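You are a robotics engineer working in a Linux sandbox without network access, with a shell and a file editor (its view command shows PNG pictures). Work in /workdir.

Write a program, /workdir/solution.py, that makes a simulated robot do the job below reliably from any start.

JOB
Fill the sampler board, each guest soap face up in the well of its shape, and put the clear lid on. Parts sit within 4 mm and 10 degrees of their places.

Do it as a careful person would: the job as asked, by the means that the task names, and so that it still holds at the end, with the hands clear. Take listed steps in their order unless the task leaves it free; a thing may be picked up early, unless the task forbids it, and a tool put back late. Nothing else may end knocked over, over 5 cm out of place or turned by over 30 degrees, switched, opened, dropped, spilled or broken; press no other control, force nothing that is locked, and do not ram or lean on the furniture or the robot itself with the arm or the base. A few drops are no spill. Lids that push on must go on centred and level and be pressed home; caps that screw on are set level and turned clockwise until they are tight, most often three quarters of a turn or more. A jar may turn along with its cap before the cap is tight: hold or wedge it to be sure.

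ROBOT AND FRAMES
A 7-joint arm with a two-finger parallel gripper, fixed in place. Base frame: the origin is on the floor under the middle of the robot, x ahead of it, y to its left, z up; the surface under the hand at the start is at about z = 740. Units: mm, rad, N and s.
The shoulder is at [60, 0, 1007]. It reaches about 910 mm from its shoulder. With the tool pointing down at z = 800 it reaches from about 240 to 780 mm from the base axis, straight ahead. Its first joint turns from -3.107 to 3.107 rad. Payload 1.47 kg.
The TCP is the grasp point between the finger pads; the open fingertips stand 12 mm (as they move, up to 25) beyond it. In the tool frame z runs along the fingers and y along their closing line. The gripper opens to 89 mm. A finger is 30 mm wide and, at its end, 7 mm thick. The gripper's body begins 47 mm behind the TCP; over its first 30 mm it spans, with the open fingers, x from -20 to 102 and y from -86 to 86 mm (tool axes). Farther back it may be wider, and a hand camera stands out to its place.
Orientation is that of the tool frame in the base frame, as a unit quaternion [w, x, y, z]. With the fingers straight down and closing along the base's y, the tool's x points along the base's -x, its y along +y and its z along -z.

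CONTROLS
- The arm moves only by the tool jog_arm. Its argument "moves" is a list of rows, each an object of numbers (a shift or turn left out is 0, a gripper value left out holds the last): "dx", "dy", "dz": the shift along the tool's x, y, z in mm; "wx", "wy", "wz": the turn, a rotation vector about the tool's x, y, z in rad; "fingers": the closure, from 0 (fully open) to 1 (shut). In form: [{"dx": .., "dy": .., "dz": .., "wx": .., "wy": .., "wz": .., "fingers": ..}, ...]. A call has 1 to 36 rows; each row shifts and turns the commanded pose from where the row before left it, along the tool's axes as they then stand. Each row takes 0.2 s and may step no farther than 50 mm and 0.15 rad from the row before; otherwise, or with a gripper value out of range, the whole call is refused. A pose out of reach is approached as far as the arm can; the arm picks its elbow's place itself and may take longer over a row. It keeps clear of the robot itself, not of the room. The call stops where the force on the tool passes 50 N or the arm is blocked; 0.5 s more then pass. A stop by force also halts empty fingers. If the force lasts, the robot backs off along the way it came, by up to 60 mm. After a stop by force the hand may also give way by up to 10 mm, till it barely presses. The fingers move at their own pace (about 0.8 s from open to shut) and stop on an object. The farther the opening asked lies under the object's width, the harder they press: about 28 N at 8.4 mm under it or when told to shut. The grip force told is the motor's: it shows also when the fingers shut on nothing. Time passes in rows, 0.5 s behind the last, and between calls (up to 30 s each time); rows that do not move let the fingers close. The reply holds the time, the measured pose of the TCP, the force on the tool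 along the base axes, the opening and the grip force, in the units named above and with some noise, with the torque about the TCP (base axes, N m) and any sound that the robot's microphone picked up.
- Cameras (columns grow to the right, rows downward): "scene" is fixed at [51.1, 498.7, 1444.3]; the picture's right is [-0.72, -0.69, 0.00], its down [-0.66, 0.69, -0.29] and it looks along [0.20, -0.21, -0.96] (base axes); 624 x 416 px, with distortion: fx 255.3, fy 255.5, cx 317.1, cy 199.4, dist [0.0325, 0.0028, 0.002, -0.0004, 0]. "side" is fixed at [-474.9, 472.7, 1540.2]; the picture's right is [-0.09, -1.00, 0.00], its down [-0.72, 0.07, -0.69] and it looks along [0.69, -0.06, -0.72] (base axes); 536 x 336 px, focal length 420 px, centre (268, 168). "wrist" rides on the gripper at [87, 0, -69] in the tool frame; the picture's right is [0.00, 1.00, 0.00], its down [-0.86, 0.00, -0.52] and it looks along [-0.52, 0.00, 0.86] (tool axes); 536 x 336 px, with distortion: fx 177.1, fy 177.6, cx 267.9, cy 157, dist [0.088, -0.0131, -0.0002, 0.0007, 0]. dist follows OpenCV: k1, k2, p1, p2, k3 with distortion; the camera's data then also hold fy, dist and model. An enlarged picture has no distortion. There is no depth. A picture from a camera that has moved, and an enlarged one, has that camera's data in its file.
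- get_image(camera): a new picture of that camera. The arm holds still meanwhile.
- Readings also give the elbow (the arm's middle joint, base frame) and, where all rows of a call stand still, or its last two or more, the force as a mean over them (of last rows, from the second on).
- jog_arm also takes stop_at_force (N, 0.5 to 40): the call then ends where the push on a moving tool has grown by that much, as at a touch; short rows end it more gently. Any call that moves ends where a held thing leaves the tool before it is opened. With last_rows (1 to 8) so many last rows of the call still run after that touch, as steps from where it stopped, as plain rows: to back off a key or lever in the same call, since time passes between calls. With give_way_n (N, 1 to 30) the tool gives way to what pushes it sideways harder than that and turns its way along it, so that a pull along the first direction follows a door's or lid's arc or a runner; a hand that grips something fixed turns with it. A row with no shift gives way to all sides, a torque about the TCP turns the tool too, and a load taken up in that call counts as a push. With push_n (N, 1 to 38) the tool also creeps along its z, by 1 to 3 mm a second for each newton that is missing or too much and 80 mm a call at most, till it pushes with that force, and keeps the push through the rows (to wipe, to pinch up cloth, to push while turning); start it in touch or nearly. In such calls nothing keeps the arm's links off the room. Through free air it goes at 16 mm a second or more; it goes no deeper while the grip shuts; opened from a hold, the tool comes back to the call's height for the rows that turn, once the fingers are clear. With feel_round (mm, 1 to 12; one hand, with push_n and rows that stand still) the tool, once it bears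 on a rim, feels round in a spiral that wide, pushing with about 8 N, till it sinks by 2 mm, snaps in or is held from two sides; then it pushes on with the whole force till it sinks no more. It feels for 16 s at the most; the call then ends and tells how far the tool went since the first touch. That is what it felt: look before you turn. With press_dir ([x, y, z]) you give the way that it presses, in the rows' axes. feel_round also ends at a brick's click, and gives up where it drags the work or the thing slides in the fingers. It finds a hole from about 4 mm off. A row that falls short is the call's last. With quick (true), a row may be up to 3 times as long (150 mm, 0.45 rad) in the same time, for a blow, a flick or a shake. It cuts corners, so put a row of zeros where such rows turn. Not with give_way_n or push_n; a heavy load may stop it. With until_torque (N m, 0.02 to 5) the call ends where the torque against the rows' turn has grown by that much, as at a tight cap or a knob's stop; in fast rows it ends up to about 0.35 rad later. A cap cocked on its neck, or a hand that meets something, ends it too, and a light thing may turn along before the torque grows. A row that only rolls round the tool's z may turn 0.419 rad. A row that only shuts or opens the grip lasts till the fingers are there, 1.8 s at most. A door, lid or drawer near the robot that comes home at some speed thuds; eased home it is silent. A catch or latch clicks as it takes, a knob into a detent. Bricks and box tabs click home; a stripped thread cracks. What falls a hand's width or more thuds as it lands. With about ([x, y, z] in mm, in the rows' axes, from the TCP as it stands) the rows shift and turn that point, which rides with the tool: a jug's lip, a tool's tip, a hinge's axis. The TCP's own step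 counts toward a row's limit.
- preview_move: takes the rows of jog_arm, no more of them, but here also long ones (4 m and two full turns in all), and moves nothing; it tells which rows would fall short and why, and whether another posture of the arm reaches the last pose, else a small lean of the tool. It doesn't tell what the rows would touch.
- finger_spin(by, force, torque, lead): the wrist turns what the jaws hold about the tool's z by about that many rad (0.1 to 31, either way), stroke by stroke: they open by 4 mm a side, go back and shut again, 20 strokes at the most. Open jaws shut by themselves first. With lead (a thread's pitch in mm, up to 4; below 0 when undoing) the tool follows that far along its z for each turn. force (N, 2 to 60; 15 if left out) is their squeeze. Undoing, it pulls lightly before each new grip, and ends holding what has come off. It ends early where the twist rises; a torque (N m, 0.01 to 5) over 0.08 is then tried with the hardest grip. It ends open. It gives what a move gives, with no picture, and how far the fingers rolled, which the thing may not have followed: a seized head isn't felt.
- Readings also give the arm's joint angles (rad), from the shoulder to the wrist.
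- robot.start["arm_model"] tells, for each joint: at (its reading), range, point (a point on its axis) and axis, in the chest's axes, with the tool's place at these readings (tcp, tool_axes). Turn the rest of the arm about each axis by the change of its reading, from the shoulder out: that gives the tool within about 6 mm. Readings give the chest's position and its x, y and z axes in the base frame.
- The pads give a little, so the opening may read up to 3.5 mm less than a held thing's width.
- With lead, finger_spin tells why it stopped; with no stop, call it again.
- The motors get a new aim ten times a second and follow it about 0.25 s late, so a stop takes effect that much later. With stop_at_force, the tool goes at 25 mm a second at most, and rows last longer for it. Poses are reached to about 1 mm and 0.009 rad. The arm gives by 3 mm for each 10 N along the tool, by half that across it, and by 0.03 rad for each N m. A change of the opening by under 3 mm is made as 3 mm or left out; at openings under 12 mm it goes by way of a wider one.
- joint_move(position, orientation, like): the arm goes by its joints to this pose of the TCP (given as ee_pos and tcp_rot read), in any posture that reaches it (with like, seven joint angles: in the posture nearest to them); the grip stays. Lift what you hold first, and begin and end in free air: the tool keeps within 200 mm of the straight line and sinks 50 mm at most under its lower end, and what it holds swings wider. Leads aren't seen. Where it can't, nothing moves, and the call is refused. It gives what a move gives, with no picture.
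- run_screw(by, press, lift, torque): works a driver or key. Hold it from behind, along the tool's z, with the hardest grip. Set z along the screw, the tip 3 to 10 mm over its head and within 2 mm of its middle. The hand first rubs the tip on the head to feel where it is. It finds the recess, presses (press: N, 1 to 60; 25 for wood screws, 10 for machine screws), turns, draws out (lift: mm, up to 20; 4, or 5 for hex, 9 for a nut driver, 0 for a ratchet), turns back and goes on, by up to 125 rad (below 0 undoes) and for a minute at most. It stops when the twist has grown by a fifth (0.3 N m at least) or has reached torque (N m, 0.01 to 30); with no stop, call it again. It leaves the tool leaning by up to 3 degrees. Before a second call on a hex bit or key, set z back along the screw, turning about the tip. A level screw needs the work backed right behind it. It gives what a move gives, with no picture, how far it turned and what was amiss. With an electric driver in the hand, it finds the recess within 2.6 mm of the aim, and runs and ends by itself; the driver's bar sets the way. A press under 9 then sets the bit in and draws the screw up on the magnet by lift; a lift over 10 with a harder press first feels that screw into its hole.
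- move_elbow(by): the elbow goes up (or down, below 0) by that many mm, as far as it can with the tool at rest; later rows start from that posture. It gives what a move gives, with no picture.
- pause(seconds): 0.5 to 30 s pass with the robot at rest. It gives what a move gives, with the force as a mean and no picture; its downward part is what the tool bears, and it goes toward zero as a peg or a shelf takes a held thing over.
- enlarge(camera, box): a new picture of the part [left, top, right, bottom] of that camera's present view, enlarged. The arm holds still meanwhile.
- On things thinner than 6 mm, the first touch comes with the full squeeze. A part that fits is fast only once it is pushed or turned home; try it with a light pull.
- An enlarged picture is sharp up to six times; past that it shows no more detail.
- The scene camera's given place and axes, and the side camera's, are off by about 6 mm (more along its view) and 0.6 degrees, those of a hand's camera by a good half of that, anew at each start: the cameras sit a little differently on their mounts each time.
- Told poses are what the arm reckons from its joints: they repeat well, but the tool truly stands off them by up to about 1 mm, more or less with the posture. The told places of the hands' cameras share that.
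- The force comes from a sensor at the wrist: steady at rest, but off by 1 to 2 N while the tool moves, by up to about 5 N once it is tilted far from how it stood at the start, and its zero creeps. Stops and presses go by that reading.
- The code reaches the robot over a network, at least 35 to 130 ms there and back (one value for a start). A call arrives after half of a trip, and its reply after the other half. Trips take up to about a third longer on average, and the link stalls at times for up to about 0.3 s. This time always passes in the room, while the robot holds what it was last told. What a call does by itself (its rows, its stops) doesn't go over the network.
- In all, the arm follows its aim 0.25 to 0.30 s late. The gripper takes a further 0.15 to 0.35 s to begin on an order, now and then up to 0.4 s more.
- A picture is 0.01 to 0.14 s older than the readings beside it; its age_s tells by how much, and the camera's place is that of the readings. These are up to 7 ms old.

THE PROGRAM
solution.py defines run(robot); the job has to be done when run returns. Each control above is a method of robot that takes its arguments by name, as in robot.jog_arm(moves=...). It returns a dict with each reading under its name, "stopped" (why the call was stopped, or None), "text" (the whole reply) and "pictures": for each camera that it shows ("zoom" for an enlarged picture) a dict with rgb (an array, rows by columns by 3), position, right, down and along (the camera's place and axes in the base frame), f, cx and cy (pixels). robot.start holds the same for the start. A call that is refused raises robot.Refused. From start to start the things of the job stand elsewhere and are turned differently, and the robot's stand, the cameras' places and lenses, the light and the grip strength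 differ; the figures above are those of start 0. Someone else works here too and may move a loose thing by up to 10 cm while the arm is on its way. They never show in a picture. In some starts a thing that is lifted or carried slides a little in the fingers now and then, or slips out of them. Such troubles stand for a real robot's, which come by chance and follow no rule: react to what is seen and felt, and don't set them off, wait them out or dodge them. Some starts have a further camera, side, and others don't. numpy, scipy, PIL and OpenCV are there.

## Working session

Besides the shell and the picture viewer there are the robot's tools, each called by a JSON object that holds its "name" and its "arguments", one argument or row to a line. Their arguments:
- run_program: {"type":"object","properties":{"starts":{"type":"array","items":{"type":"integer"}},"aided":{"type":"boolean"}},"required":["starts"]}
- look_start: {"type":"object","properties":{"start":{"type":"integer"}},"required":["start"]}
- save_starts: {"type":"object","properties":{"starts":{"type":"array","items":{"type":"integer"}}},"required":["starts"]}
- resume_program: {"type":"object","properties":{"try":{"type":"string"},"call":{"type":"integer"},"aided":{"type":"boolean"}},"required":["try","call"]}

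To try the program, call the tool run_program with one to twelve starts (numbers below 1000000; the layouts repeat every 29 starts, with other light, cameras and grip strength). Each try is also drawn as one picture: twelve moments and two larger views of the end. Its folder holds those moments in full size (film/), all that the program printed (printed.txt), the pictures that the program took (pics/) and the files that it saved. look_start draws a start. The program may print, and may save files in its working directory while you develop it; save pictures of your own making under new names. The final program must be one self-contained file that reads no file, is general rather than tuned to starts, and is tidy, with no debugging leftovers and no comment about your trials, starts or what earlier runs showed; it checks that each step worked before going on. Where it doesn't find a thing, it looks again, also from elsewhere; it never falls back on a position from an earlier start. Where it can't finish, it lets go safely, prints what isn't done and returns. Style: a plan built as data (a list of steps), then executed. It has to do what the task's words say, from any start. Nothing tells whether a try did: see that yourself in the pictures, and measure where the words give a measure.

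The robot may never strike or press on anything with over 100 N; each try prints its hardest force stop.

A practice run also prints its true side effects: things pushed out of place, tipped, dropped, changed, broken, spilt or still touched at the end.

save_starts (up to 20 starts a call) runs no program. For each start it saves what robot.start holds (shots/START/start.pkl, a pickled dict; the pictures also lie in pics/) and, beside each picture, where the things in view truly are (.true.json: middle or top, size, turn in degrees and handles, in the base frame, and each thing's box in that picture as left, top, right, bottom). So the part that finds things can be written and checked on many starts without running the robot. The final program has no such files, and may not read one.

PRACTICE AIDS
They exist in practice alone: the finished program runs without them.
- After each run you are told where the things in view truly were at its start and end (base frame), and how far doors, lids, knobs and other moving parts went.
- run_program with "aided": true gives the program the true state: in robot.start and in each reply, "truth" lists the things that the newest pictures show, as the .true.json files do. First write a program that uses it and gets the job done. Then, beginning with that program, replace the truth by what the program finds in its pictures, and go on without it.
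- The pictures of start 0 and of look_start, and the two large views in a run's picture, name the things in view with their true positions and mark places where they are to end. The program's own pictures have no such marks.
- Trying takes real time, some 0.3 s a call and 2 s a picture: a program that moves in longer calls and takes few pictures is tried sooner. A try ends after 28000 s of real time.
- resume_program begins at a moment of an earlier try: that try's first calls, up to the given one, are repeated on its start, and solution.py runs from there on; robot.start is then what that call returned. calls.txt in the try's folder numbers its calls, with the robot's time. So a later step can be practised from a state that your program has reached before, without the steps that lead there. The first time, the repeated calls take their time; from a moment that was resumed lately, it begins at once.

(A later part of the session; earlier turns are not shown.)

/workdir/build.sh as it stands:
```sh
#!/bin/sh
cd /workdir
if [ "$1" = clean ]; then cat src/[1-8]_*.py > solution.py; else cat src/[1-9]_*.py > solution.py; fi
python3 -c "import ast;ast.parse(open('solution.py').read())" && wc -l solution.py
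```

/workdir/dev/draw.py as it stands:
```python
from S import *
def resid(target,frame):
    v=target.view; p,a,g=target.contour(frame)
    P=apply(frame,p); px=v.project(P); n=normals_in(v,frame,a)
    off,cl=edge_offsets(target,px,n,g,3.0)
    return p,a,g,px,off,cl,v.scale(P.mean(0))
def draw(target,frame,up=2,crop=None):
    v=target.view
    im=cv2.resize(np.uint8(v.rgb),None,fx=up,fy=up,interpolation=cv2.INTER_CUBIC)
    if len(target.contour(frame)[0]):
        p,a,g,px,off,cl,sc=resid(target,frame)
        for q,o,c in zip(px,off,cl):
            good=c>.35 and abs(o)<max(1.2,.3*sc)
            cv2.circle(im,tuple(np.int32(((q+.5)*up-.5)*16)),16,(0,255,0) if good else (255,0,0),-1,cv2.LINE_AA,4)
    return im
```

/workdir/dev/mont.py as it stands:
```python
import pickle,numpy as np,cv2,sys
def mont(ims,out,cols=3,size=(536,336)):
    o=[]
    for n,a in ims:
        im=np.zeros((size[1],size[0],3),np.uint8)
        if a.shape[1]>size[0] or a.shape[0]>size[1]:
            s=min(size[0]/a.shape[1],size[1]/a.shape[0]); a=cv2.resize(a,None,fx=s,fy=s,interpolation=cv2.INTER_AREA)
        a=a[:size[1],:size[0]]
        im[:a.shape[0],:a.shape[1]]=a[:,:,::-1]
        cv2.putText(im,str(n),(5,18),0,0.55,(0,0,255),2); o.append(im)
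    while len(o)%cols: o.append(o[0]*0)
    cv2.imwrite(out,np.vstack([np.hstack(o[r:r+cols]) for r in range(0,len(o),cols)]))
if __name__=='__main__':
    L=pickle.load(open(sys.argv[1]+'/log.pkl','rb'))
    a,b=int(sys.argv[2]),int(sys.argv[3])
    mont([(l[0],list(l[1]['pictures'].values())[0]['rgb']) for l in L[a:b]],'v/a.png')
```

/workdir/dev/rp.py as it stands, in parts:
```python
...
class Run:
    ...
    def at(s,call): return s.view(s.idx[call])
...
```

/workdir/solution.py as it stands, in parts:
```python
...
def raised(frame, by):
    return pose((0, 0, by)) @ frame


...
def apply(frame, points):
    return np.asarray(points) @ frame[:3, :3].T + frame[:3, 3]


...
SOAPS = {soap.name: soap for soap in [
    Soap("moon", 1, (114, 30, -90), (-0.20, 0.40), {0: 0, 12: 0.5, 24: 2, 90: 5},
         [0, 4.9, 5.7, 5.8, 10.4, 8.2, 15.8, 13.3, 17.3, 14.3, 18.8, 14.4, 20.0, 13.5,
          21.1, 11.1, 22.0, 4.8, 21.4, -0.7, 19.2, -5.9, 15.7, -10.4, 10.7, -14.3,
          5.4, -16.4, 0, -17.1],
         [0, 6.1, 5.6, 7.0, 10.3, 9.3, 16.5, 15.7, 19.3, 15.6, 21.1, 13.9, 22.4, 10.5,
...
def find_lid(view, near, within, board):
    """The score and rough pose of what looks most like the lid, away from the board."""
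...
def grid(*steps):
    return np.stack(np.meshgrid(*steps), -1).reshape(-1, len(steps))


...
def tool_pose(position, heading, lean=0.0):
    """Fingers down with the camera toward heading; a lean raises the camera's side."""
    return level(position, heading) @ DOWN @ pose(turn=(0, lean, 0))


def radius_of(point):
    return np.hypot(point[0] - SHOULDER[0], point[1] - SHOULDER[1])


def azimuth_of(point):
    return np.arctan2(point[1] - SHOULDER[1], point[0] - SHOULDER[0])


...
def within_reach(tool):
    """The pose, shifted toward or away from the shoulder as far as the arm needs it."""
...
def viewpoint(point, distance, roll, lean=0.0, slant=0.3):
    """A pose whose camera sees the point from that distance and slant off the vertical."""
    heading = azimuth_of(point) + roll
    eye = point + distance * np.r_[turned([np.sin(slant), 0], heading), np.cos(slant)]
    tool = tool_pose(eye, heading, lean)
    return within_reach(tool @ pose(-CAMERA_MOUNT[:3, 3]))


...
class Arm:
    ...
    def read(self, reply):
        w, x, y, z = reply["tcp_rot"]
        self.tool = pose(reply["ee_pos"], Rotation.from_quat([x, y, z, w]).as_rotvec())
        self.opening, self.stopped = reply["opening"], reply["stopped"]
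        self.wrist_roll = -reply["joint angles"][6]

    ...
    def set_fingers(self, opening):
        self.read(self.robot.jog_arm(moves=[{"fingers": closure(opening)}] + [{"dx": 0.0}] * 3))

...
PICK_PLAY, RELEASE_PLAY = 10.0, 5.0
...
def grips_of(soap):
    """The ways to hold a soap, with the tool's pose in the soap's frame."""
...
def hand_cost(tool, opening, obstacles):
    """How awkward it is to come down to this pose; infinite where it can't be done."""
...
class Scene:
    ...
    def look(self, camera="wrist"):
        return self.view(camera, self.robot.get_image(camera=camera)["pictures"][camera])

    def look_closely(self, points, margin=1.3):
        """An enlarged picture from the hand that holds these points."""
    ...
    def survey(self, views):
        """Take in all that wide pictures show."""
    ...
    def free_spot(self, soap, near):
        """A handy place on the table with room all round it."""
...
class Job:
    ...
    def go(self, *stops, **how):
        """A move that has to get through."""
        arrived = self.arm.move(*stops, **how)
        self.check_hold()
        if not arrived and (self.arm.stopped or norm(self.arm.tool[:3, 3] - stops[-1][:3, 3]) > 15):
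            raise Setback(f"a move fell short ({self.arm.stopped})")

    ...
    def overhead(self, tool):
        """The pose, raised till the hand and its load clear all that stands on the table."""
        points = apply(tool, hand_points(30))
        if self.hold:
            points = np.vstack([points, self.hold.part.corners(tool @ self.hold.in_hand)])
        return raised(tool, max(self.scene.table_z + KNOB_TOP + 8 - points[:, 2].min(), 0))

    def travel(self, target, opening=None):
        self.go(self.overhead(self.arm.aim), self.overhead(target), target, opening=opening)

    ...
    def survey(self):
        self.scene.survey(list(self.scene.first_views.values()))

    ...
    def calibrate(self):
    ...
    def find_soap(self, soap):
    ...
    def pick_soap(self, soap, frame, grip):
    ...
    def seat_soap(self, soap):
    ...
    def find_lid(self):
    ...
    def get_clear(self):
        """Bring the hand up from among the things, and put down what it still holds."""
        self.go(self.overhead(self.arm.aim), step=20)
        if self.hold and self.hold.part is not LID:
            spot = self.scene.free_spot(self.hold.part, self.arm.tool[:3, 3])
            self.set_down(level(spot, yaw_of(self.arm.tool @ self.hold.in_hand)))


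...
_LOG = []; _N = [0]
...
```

```bash
cd /workdir && cp -r src src_v2 && cat > dev/gather.py <<'EOF'

# ======== GATHER (dev only) ========
def _truth(robot, name):
    r = robot.get_image(camera="scene")
    t = r.get("truth"); t = t["things"] if isinstance(t, dict) else t
    return [x for x in t if x["name"].startswith(name)]

def _gather(robot):
    import zlib
    rng = np.random.default_rng(zlib.crc32(robot.start["pictures"]["wrist"]["rgb"].tobytes()))
    job = Job(robot); scene = job.scene
    job.survey(); job.calibrate()
    names = list(rng.permutation(list(SOAPS)))
    k = rng.integers(2, 5)
    for n in names[:k]:
        try: job.seat_soap(SOAPS[n])
        except Setback as e: print(n, e); job.get_clear()
    lid = job.find_lid()
    kinds = ['board0', 'board1', 'board2', 'lid', 'flip', 'side', 'flip', 'side']
    for n, kind in zip(names[k:], kinds):
        soap = SOAPS[n]
        try:
            frame = job.find_soap(soap)
            obstacles = scene.obstacles(but=soap)
            want = {'flip': 0.9, 'side': 0.6}.get(kind, 0)
            cost, grip = min(((g.cost * 0.1 + 10 * abs(g.lean - want) + hand_cost(frame @ g.tool, g.width + PICK_PLAY, obstacles), g) for g in grips_of(soap)), key=first)
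            if cost == np.inf: continue
            job.pick_soap(soap, frame, grip)
            if kind.startswith('board'):
                p = apply(scene.board, ((int(kind[-1]) - 1) * 105 + rng.uniform(-40, 40), rng.uniform(-70, 70), 0)); lean = grip.lean + rng.uniform(0, 0.3)
            elif kind == 'lid':
                p = apply(lid, (rng.uniform(-150, 150), rng.uniform(-75, 75), 0)); lean = grip.lean
            else:
                p = scene.free_spot(soap, frame[:3, 3]); lean = -1.2 if kind == 'flip' else -0.6
            roll = rng.uniform(-1, 1) if radius_of(p) < 600 else 0
            if lean < 0: roll = 0
            tool = within_reach(tool_pose((p[0], p[1], 770), azimuth_of(p) + roll, lean))
            if lean < -0.5:
                tool = tool_pose((p[0], p[1], 740 + (130 if lean < -1 else 90)), azimuth_of(p) + 2.5, lean)
            job.travel(job.overhead(tool))
            job.hold = None
            job.arm.set_fingers(70)
            job.go(raised(job.arm.aim, 40))
            t = _truth(robot, n)
            print('DROP', n, kind, t)
            if not t: continue
            c = np.array(t[0]["centre"]); scene.places[n] = [c]
            calls = []
            for roll, lean, slant in [(0, 0, 0.4), (1.5, 0, 0.55), (-1.5, 0, 0.55), (0, 0.6, -0.3)]:
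                job.travel(viewpoint(c, 200, roll, lean, slant), 89)
                scene.look(); a = _N[0]
                scene.look_closely(c + grid([-35, 35], [-35, 35], [-12, 20]), 1.1)
                calls.append((a, _N[0]))
            _LOG.append(('move', 'sample', dict(name=n, kind=kind, truth=t[0], calls=calls, board=scene.board, lid=lid, filled=set(scene.filled), table_z=scene.table_z)))
        except Setback as e:
            print(n, e)
            with suppress(Setback): job.get_clear()
_run0 = _gather
EOF
./build.sh && cat dev/gather.py >> solution.py
```

```text
1573 solution.py
```

{"name": "run_program", "arguments": {
  "starts": [12,13],
  "aided": true
}}

```text
start 12: the program ran to its end; ended at 352 s after 225 calls; force stops 0; side effects: none; picture: runs/011_start12/film.png
truly, at the start (base frame, mm): sampler board middle [488.0, 50.0, 750.0], turned -90.0 degrees; heart guest soap middle [638.0, 458.0, 752.0], turned -5.0 degrees; star guest soap middle [674.0, -11.0, 752.0], turned -117.0 degrees; hexagon guest soap middle [565.0, 327.0, 752.0], turned -107.0 degrees; oval guest soap middle [465.0, 261.0, 752.0], turned -74.0 degrees; moon guest soap middle [375.0, -114.0, 752.0], turned 33.0 degrees; clover guest soap middle [341.0, 145.0, 752.0], turned 87.0 degrees; drop guest soap middle [672.0, -127.0, 752.0], turned 18.0 degrees; square guest soap middle [605.0, 189.0, 752.0], turned -125.0 degrees; triangle guest soap middle [524.0, 392.0, 752.0], turned 152.0 degrees; diamond guest soap middle [325.0, 372.0, 752.0], turned -177.0 degrees; clear sampler lid middle [463.0, -356.0, 771.0], turned -111.0 degrees
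truly, at the end (base frame, mm): sampler board middle [488.0, 50.0, 750.0], turned -90.0 degrees; heart guest soap middle [483.0, -45.0, 774.0], turned -28.0 degrees; star guest soap middle [658.0, -23.0, 757.0], turned 60.0 degrees; hexagon guest soap middle [507.0, -325.0, 785.0], turned -150.0 degrees; oval guest soap middle [519.0, -6.0, 762.0], turned -90.0 degrees; moon guest soap middle [371.0, -57.0, 752.0], turned 26.0 degrees; clover guest soap middle [506.0, 142.0, 773.0], turned 65.0 degrees; drop guest soap middle [458.0, 107.0, 762.0], turned -90.0 degrees; square guest soap middle [674.0, 140.0, 757.0], turned 67.0 degrees; triangle guest soap middle [593.0, 367.0, 752.0], turned -70.0 degrees; diamond guest soap middle [379.0, 424.0, 754.0], turned 19.0 degrees; clear sampler lid middle [463.0, -356.0, 771.0], turned -111.0 degrees
, 785.0], 'size': [36.0, 41.0, 24.0], 'yaw': -150.0, 'tilt': 0, 'foot_top_z': [773.0, 797.0]}]
   [132] fit_standing_soap triangle q 0.97 n 187 face 1.00 [ 0.7  -0.19 -0.21]
   [134] fit measure        q 1.00 n 153 [0.43 0.76 0.13 0.02 0.14 3.2 ]
   [137] fit measure        q 0.94 n 123 [ 0.19 -0.22 -0.18  0.    0.13  0.2 ]
   [137] pick_soap ('triangle', array([525.14, 396.06, 740.6 ]), 'lean 0.90 width 36.7 opening 36.8 roll 0.06', array([-0.85,  0.18,  0.04,  4.36, -0.82, -2.49]))
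   [139] SOUND ['heard: thud']
DROP triangle flip [{'name': 'triangle guest soap', 'centre': [593.0, 367.0, 752.0], 'size': [42.0, 37.0, 24.0], 'yaw': -70.0, 'tilt': 0, 'foot_top_z': [740.0, 764.0]}]
   [156] fit_standing_soap star q 1.00 n 208 face 1.00 [ 0.09 -0.06 -0.01]
   [158] fit measure        q 1.00 n 177 [ 0.52  0.28  0.31  0.05 -0.19  1.52]
   [161] fit measure        q 0.97 n 185 [ 0.14 -0.73 -0.07  0.07 -0.14  1.24]
   [161] pick_soap ('star', array([672.52, -10.59, 740.8 ]), 'lean 0.60 width 38.8 opening 38.9 roll 0.94', array([-0.36,  0.24,  0.52,  4.54,  1.43,  1.71]))
DROP star side [{'name': 'star guest soap', 'centre': [658.0, -23.0, 757.0], 'size': [41.0, 39.0, 24.0], 'yaw': 60.0, 'tilt': 90, 'foot_top_z': [729.0, 785.0]}]
   [180] fit_standing_soap square q 0.94 n 210 face 1.00 [-1.02  2.97 -0.23]
   [182] fit measure        q 1.00 n 158 [ 0.3   0.04 -0.47 -0.23 -0.33 -2.15]
   [185] fit measure        q 1.00 n 101 [-0.21 -0.92 -0.08 -0.18 -0.26  3.55]
   [185] pick_soap ('square', array([603.82, 188.14, 740.58]), 'lean 0.90 width 34.0 opening 34.0 roll -0.94', array([ 0.16,  0.11, -0.36,  0.61, -2.25,  1.33]))
   [187] SOUND ['heard: thud']
DROP square flip [{'name': 'square guest soap', 'centre': [674.0, 140.0, 757.0], 'size': [34.0, 34.0, 24.0], 'yaw': 67.0, 'tilt': 90, 'foot_top_z': [740.0, 774.0]}]
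   [204] fit_standing_soap diamond q 1.00 n 172 face 1.00 [-0.88  0.15  0.04]
   [206] fit measure        q 1.00 n 149 [ 0.11  0.86  0.28  0.05 -0.05  3.22]
   [209] fit measure        q 0.92 n 124 [ 0.02  0.01 -0.19 -0.   -0.08 -8.19]
   [209] pick_soap ('diamond', array([324.03, 371.19, 740.85]), 'lean 0.60 width 28.9 opening 28.8 roll 1.98', array([-0.17, -0.24,  1.07, -0.07,  2.97,  4.45]))
   [210] short [  -4.39   -7.91   -2.23  392.03  203.97 -488.96]
DROP diamond side [{'name': 'diamond guest soap', 'centre': [379.0, 424.0, 754.0], 'size': [33.0, 50.0, 24.0], 'yaw': 19.0, 'tilt': 90, 'foot_top_z': [728.0, 781.0]}]
calls 225 pics 118 real 227 cpu 24

start 13: the program ran to its end; ended at 378 s after 236 calls; force stops 0; side effects: none; picture: runs/011_start13/film.png
truly, at the start (base frame, mm): sampler board middle [491.0, 19.0, 750.0], turned 4.0 degrees; heart guest soap middle [480.0, 319.0, 752.0], turned 99.0 degrees; star guest soap middle [347.0, -139.0, 752.0], turned -2.0 degrees; hexagon guest soap middle [268.0, -15.0, 752.0], turned 3.0 degrees; oval guest soap middle [454.0, 201.0, 752.0], turned -120.0 degrees; moon guest soap middle [651.0, -111.0, 752.0], turned 64.0 degrees; clover guest soap middle [602.0, 167.0, 752.0], turned -23.0 degrees; drop guest soap middle [252.0, -151.0, 752.0], turned 115.0 degrees; square guest soap middle [402.0, 279.0, 752.0], turned -26.0 degrees; triangle guest soap middle [254.0, 307.0, 752.0], turned -111.0 degrees; diamond guest soap middle [367.0, 453.0, 752.0], turned 8.0 degrees; clear sampler lid middle [413.0, -356.0, 771.0], turned -175.0 degrees
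truly, at the end (base frame, mm): sampler board middle [491.0, 19.0, 750.0], turned 4.0 degrees; heart guest soap middle [476.0, 277.0, 759.0], turned 113.0 degrees; star guest soap middle [433.0, 47.0, 762.0], turned 4.0 degrees; hexagon guest soap middle [434.0, -145.0, 752.0], turned -152.0 degrees; oval guest soap middle [364.0, -367.0, 787.0], turned -172.0 degrees; moon guest soap middle [673.0, -175.0, 752.0], turned -174.0 degrees; clover guest soap middle [484.0, 78.0, 773.0], turned -52.0 degrees; drop guest soap middle [592.0, 127.0, 751.0], turned -4.0 degrees; square guest soap middle [370.0, 252.0, 752.0], turned -12.0 degrees; triangle guest soap middle [374.0, 112.0, 752.0], turned -156.0 degrees; diamond guest soap middle [608.0, -3.0, 762.0], turned 4.0 degrees; clear sampler lid middle [413.0, -356.0, 771.0], turned -175.0 degrees
[152] fit measure        q 1.00 n 158 [ 0.45  0.56 -0.3   0.3  -0.14 -0.66]
   [155] fit measure        q 1.00 n 103 [ 0.77 -0.19 -0.06  0.17 -0.08 -4.92]
   [155] pick_soap ('square', array([403.45, 278.84, 740.33]), 'lean 0.90 width 34.0 opening 34.0 roll 2.81', array([-0.66,  0.02,  0.06, -4.49,  0.89,  2.87]))
   [156] short [  18.77    8.28  -21.7  1590.16  872.84 -649.6 ]
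square a move fell short (None)
   [159] fit_held_soap q 1.00 n 102 [ 0.39  0.04 -0.45  0.59  1.99 -0.63]
   [161] stop: stopped in row 11: the force on the tool changed by as much as was asked; the commanded po [-1.4, -0.5, -1.5] 34.0
   [161] short [-0.05 -0.19  5.74 -0.02  3.95 -3.3 ]
   [167] fit_standing_soap moon q 0.92 n 189 face 1.00 [ 0.04  2.39 -0.24]
   [169] fit measure        q 1.00 n 161 [ 0.33  0.24  0.23  0.08 -0.06  6.88]
   [172] fit measure        q 0.96 n 182 [ 0.24 -0.29  0.05  0.03 -0.01 -8.85]
   [172] pick_soap ('moon', array([ 651.9 , -110.89,  740.25]), 'lean 0.60 width 44.0 opening 43.6 roll 1.58', array([-2.09,  0.16, -0.35, -6.79,  1.04, 11.38]))
DROP moon side [{'name': 'moon guest soap', 'centre': [673.0, -175.0, 752.0], 'size': [32.0, 44.0, 24.0], 'yaw': -174.0, 'tilt': 0, 'foot_top_z': [740.0, 764.0]}]
   [191] fit_standing_soap hexagon q 1.00 n 187 face 1.00 [ 0.51 -0.22 -0.19]
   [193] fit measure        q 1.00 n 124 [-0.16 -0.85 -0.22  0.01 -0.   -0.75]
   [196] fit measure        q 0.80 n 104 [-0.13 -0.4  -0.26  0.02 -0.02  4.3 ]
   [196] fit_standing_soap hexagon q 0.83 n 105 face 0.90 [-0.13 -0.41 -0.27]
   [196] pick_soap ('hexagon', array([269.28, -15.47, 740.3 ]), 'lean 0.90 width 36.4 opening 36.4 roll -2.59', array([-0.11,  0.14,  0.33,  2.88, -0.12, -0.81]))
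   [198] SOUND ['heard: thud']
DROP hexagon flip [{'name': 'hexagon guest soap', 'centre': [434.0, -145.0, 752.0], 'size': [36.0, 41.0, 24.0], 'yaw': -152.0, 'tilt': 180, 'foot_top_z': [740.0, 764.0]}]
   [215] fit_standing_soap heart q 0.98 n 177 face 1.00 [ 4.71  0.66 -0.3 ]
   [217] fit measure        q 1.00 n 152 [ 0.3   0.14 -0.2  -0.13  0.05 -0.43]
   [220] fit measure        q 0.98 n 126 [ 0.51 -0.25 -0.2  -0.08  0.   -8.8 ]
   [220] pick_soap ('heart', array([481.21, 319.18, 740.19]), 'lean 0.60 width 35.7 opening 35.5 roll 1.37', array([ 0.33, -0.04, -0.66, -2.63, -0.45,  4.45]))
DROP heart side [{'name': 'heart guest soap', 'centre': [476.0, 277.0, 759.0], 'size': [40.0, 37.0, 24.0], 'yaw': 113.0, 'tilt': 90, 'foot_top_z': [740.0, 777.0]}]
calls 236 pics 120 real 242 cpu 24
```

```bash
cd /workdir && grep -h -E "DROP|short|fell|Traceback|Error" runs/011_start*/printed.txt | cut -c1-200
cat > dev/samples.py <<'EOF'
from rp import *
def samples(pattern='011'):
    out=[]
    for d in sorted(glob.glob(f'/workdir/runs/{pattern}_start*')):
        n=d.split('/')[-1].split('_start'); R=Run(f'{int(n[0])}.{n[1]}')
        for e in R.L:
            if e[0]=='move' and e[1]=='sample':
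                s=dict(e[2]); s['id']=f"{int(n[0])}.{n[1]}.{s['name']}"
                s['wide']=[R.at(a) for a,b in s['calls']]; s['zoom']=[R.at(b) for a,b in s['calls']]
                yield s
if __name__=='__main__':
    ims=[]
    for s in samples(sys.argv[1]):
        if len(sys.argv)>2 and not any(a in s['id'] for a in sys.argv[2:]): continue
        for v in s['zoom']: ims.append((s['id']+' %d'%s['truth']['tilt'],np.uint8(v.rgb)))
    mont(ims,'/workdir/v/a.png',cols=4,size=(402,252))
EOF
cd dev && python3 samples.py 011 11.12
```

```text
   [43] short [ 0.06 -0.06  1.44 -2.73  1.19  4.36]
DROP clover board0 [{'name': 'clover guest soap', 'centre': [506.0, 142.0, 773.0], 'size': [41.0, 41.0, 24.0], 'yaw': 65.0, 'tilt': 0, 'foot_top_z': [761.0, 785.0]}]
DROP heart board2 [{'name': 'heart guest soap', 'centre': [483.0, -45.0, 774.0], 'size': [40.0, 37.0, 24.0], 'yaw': -28.0, 'tilt': 90, 'foot_top_z': [747.0, 801.0]}]
DROP hexagon lid [{'name': 'hexagon guest soap', 'centre': [507.0, -325.0, 785.0], 'size': [36.0, 41.0, 24.0], 'yaw': -150.0, 'tilt': 0, 'foot_top_z': [773.0, 797.0]}]
DROP triangle flip [{'name': 'triangle guest soap', 'centre': [593.0, 367.0, 752.0], 'size': [42.0, 37.0, 24.0], 'yaw': -70.0, 'tilt': 0, 'foot_top_z': [740.0, 764.0]}]
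DROP star side [{'name': 'star guest soap', 'centre': [658.0, -23.0, 757.0], 'size': [41.0, 39.0, 24.0], 'yaw': 60.0, 'tilt': 90, 'foot_top_z': [729.0, 785.0]}]
DROP square flip [{'name': 'square guest soap', 'centre': [674.0, 140.0, 757.0], 'size': [34.0, 34.0, 24.0], 'yaw': 67.0, 'tilt': 90, 'foot_top_z': [740.0, 774.0]}]
   [210] short [  -4.39   -7.91   -2.23  392.03  203.97 -488.96]
DROP diamond side [{'name': 'diamond guest soap', 'centre': [379.0, 424.0, 754.0], 'size': [33.0, 50.0, 24.0], 'yaw': 19.0, 'tilt': 90, 'foot_top_z': [728.0, 781.0]}]
   [43] short [ 0.64 -0.03  1.51  1.34 -4.66  2.11]
DROP triangle board0 [{'name': 'triangle guest soap', 'centre': [374.0, 112.0, 752.0], 'size': [42.0, 37.0, 24.0], 'yaw': -156.0, 'tilt': 180, 'foot_top_z': [740.0, 764.0]}]
DROP clover board1 [{'name': 'clover guest soap', 'centre': [484.0, 78.0, 773.0], 'size': [41.0, 41.0, 24.0], 'yaw': -52.0, 'tilt': 0, 'foot_top_z': [761.0, 785.0]}]
DROP drop board2 [{'name': 'drop guest soap', 'centre': [592.0, 127.0, 751.0], 'size': [29.0, 44.0, 24.0], 'yaw': -4.0, 'tilt': 90, 'foot_top_z': [728.0, 774.0]}]
DROP oval lid [{'name': 'oval guest soap', 'centre': [364.0, -367.0, 787.0], 'size': [28.0, 45.0, 24.0], 'yaw': -172.0, 'tilt': 90, 'foot_top_z': [773.0, 801.0]}]
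   [156] short [  18.77    8.28  -21.7  1590.16  872.84 -649.6 ]
square a move fell short (None)
   [161] short [-0.05 -0.19  5.74 -0.02  3.95 -3.3 ]
DROP moon side [{'name': 'moon guest soap', 'centre': [673.0, -175.0, 752.0], 'size': [32.0, 44.0, 24.0], 'yaw': -174.0, 'tilt': 0, 'foot_top_z': [740.0, 764.0]}]
DROP hexagon flip [{'name': 'hexagon guest soap', 'centre': [434.0, -145.0, 752.0], 'size': [36.0, 41.0, 24.0], 'yaw': -152.0, 'tilt': 180, 'foot_top_z': [740.0, 764.0]}]
DROP heart side [{'name': 'heart guest soap', 'centre': [476.0, 277.0, 759.0], 'size': [40.0, 37.0, 24.0], 'yaw': 113.0, 'tilt': 90, 'foot_top_z': [740.0, 777.0]}]
```

View /workdir/v/a.png

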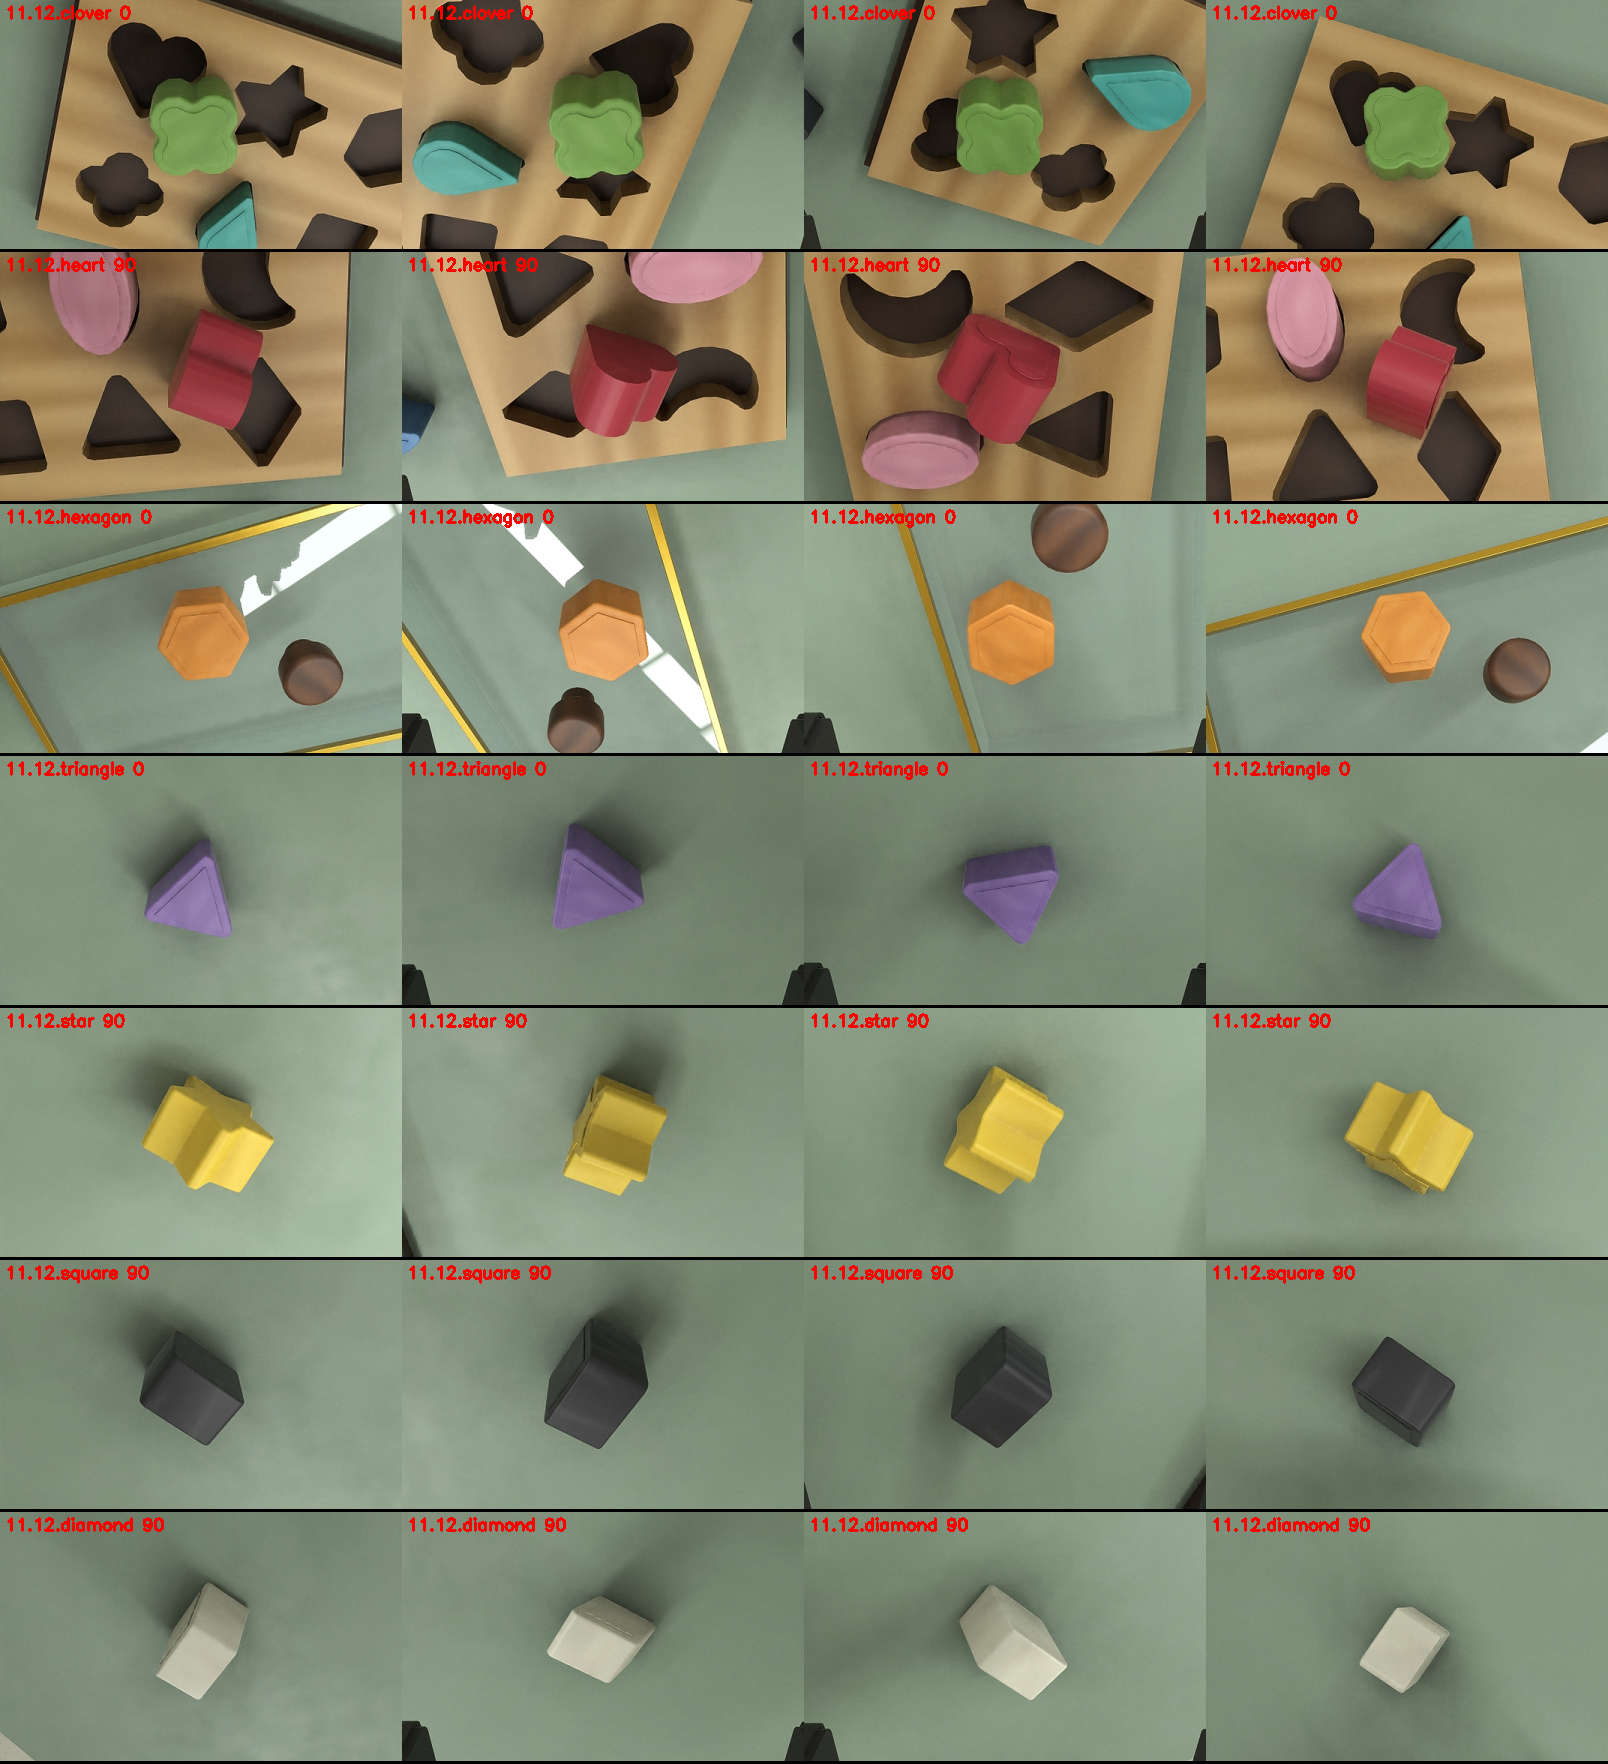

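```bash
cd /workdir/dev && python3 samples.py 011 11.13
```

```text
(no output)
```

View /workdir/v/a.png

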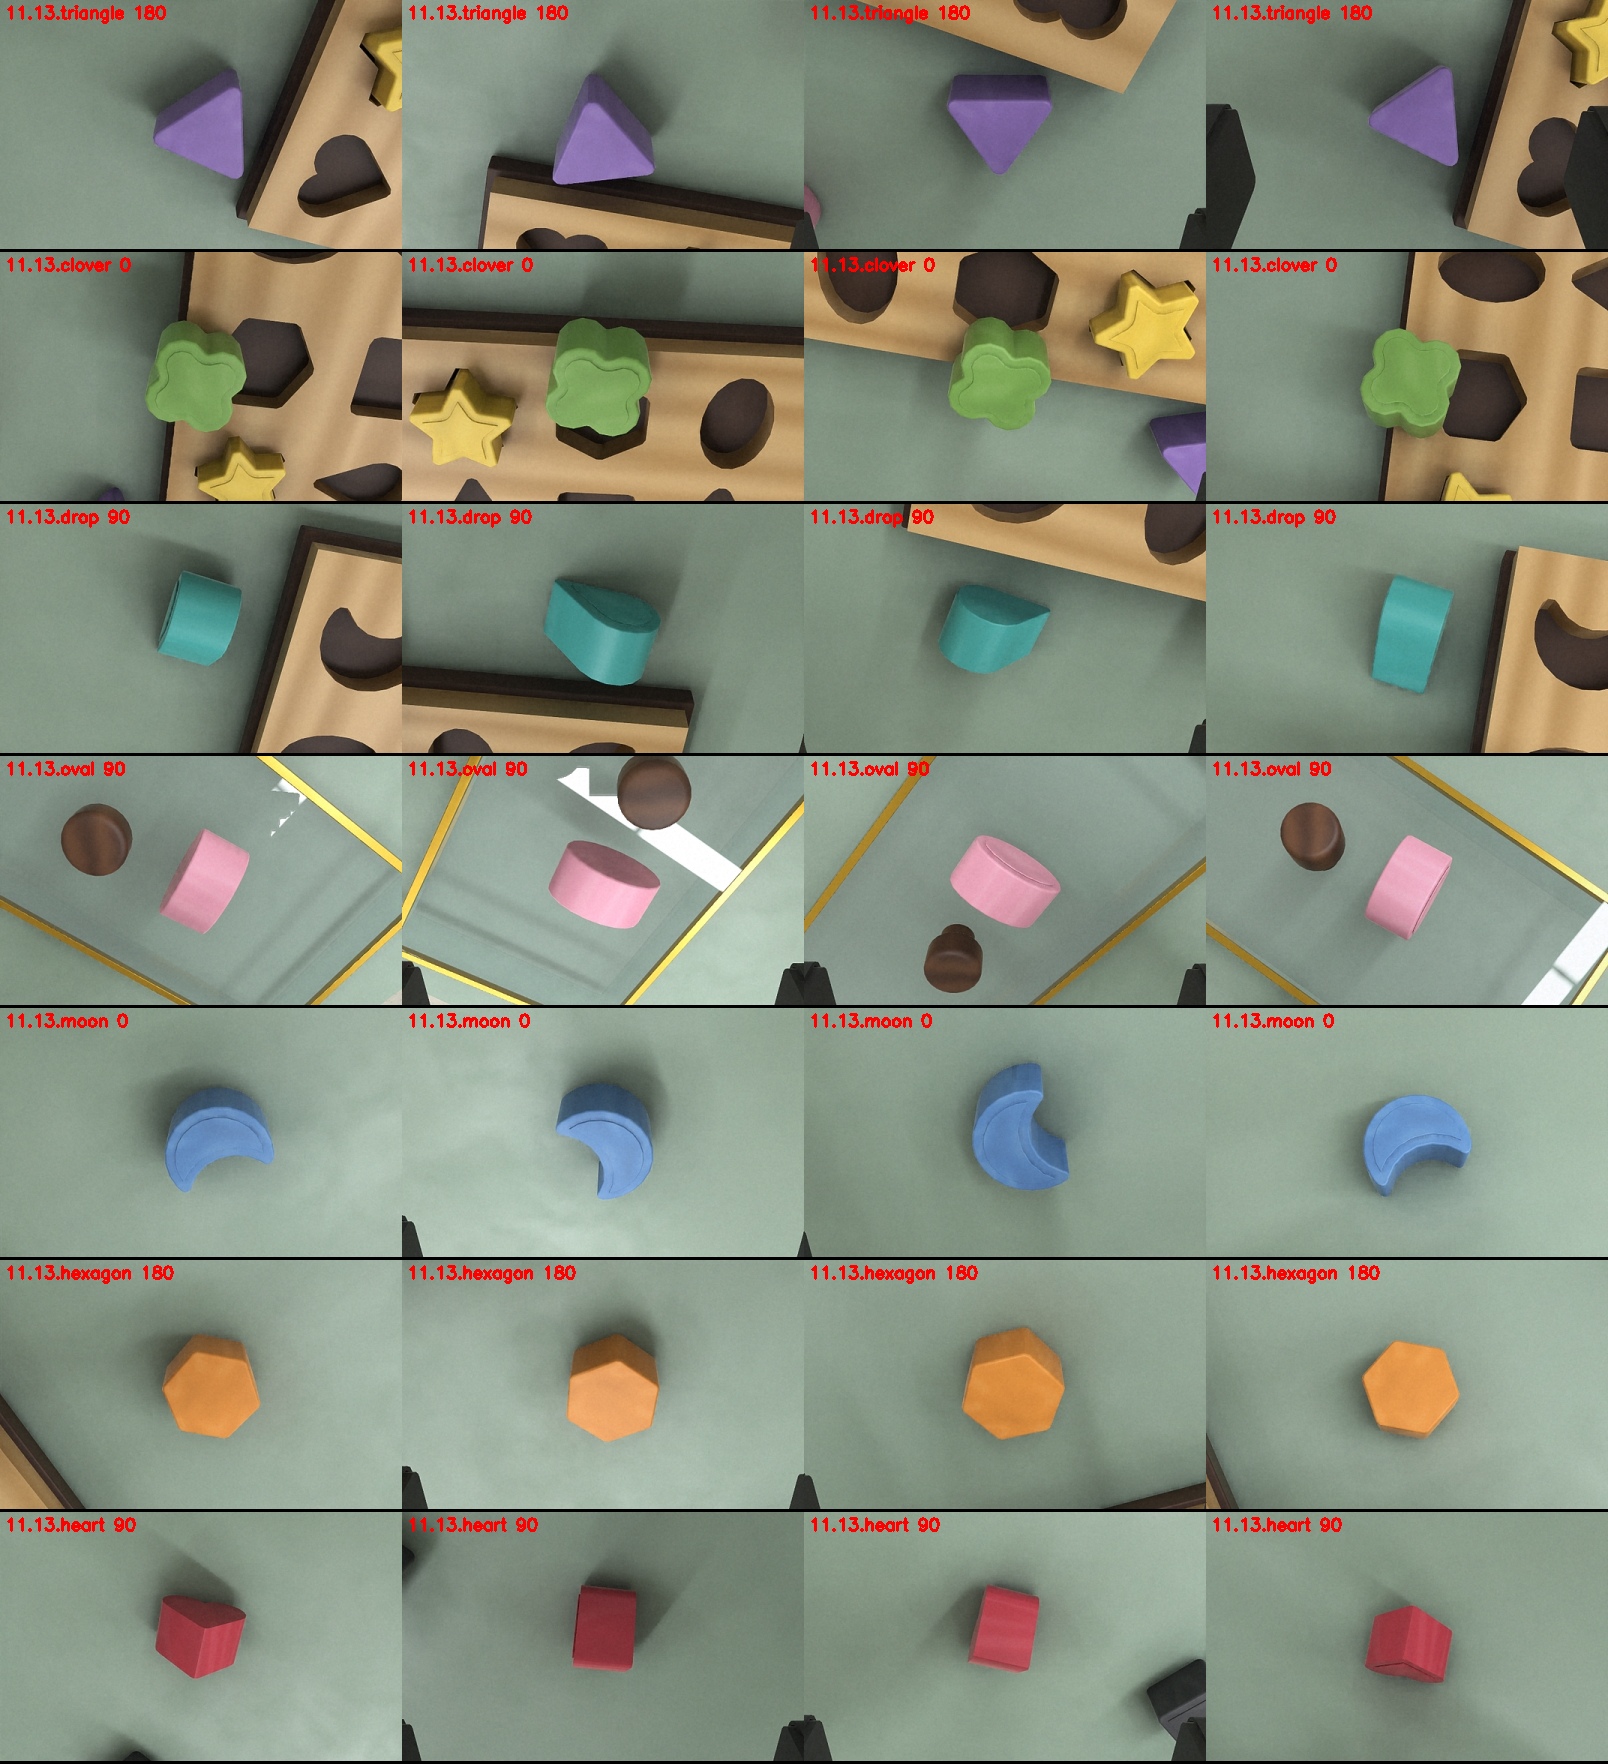

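```bash
cd /workdir && python3 - <<'EOF'
s=open('dev/gather.py').read()
s=s.replace("""    names = list(rng.permutation(list(SOAPS)))
    k = rng.integers(2, 5)
""","""    names = [n for n in rng.permutation(list(SOAPS)) if n not in ('square', 'diamond')]
    k = rng.integers(3, 6)
    names = names[:k] + list(rng.permutation(['square', 'diamond', names[k]])) + names[k + 1:]
""")
s=s.replace("kinds = ['board0', 'board1', 'board2', 'lid', 'flip', 'side', 'flip', 'side']","kinds = ['board0', 'board1', 'board2', 'board0', 'board2', 'lid', 'lid']")
s=s.replace("rng.uniform(-70, 70)","rng.uniform(-55, 55)")
open('dev/gather.py','w').write(s)
EOF
./build.sh && cat dev/gather.py >> solution.py
```

```text
1573 solution.py
```

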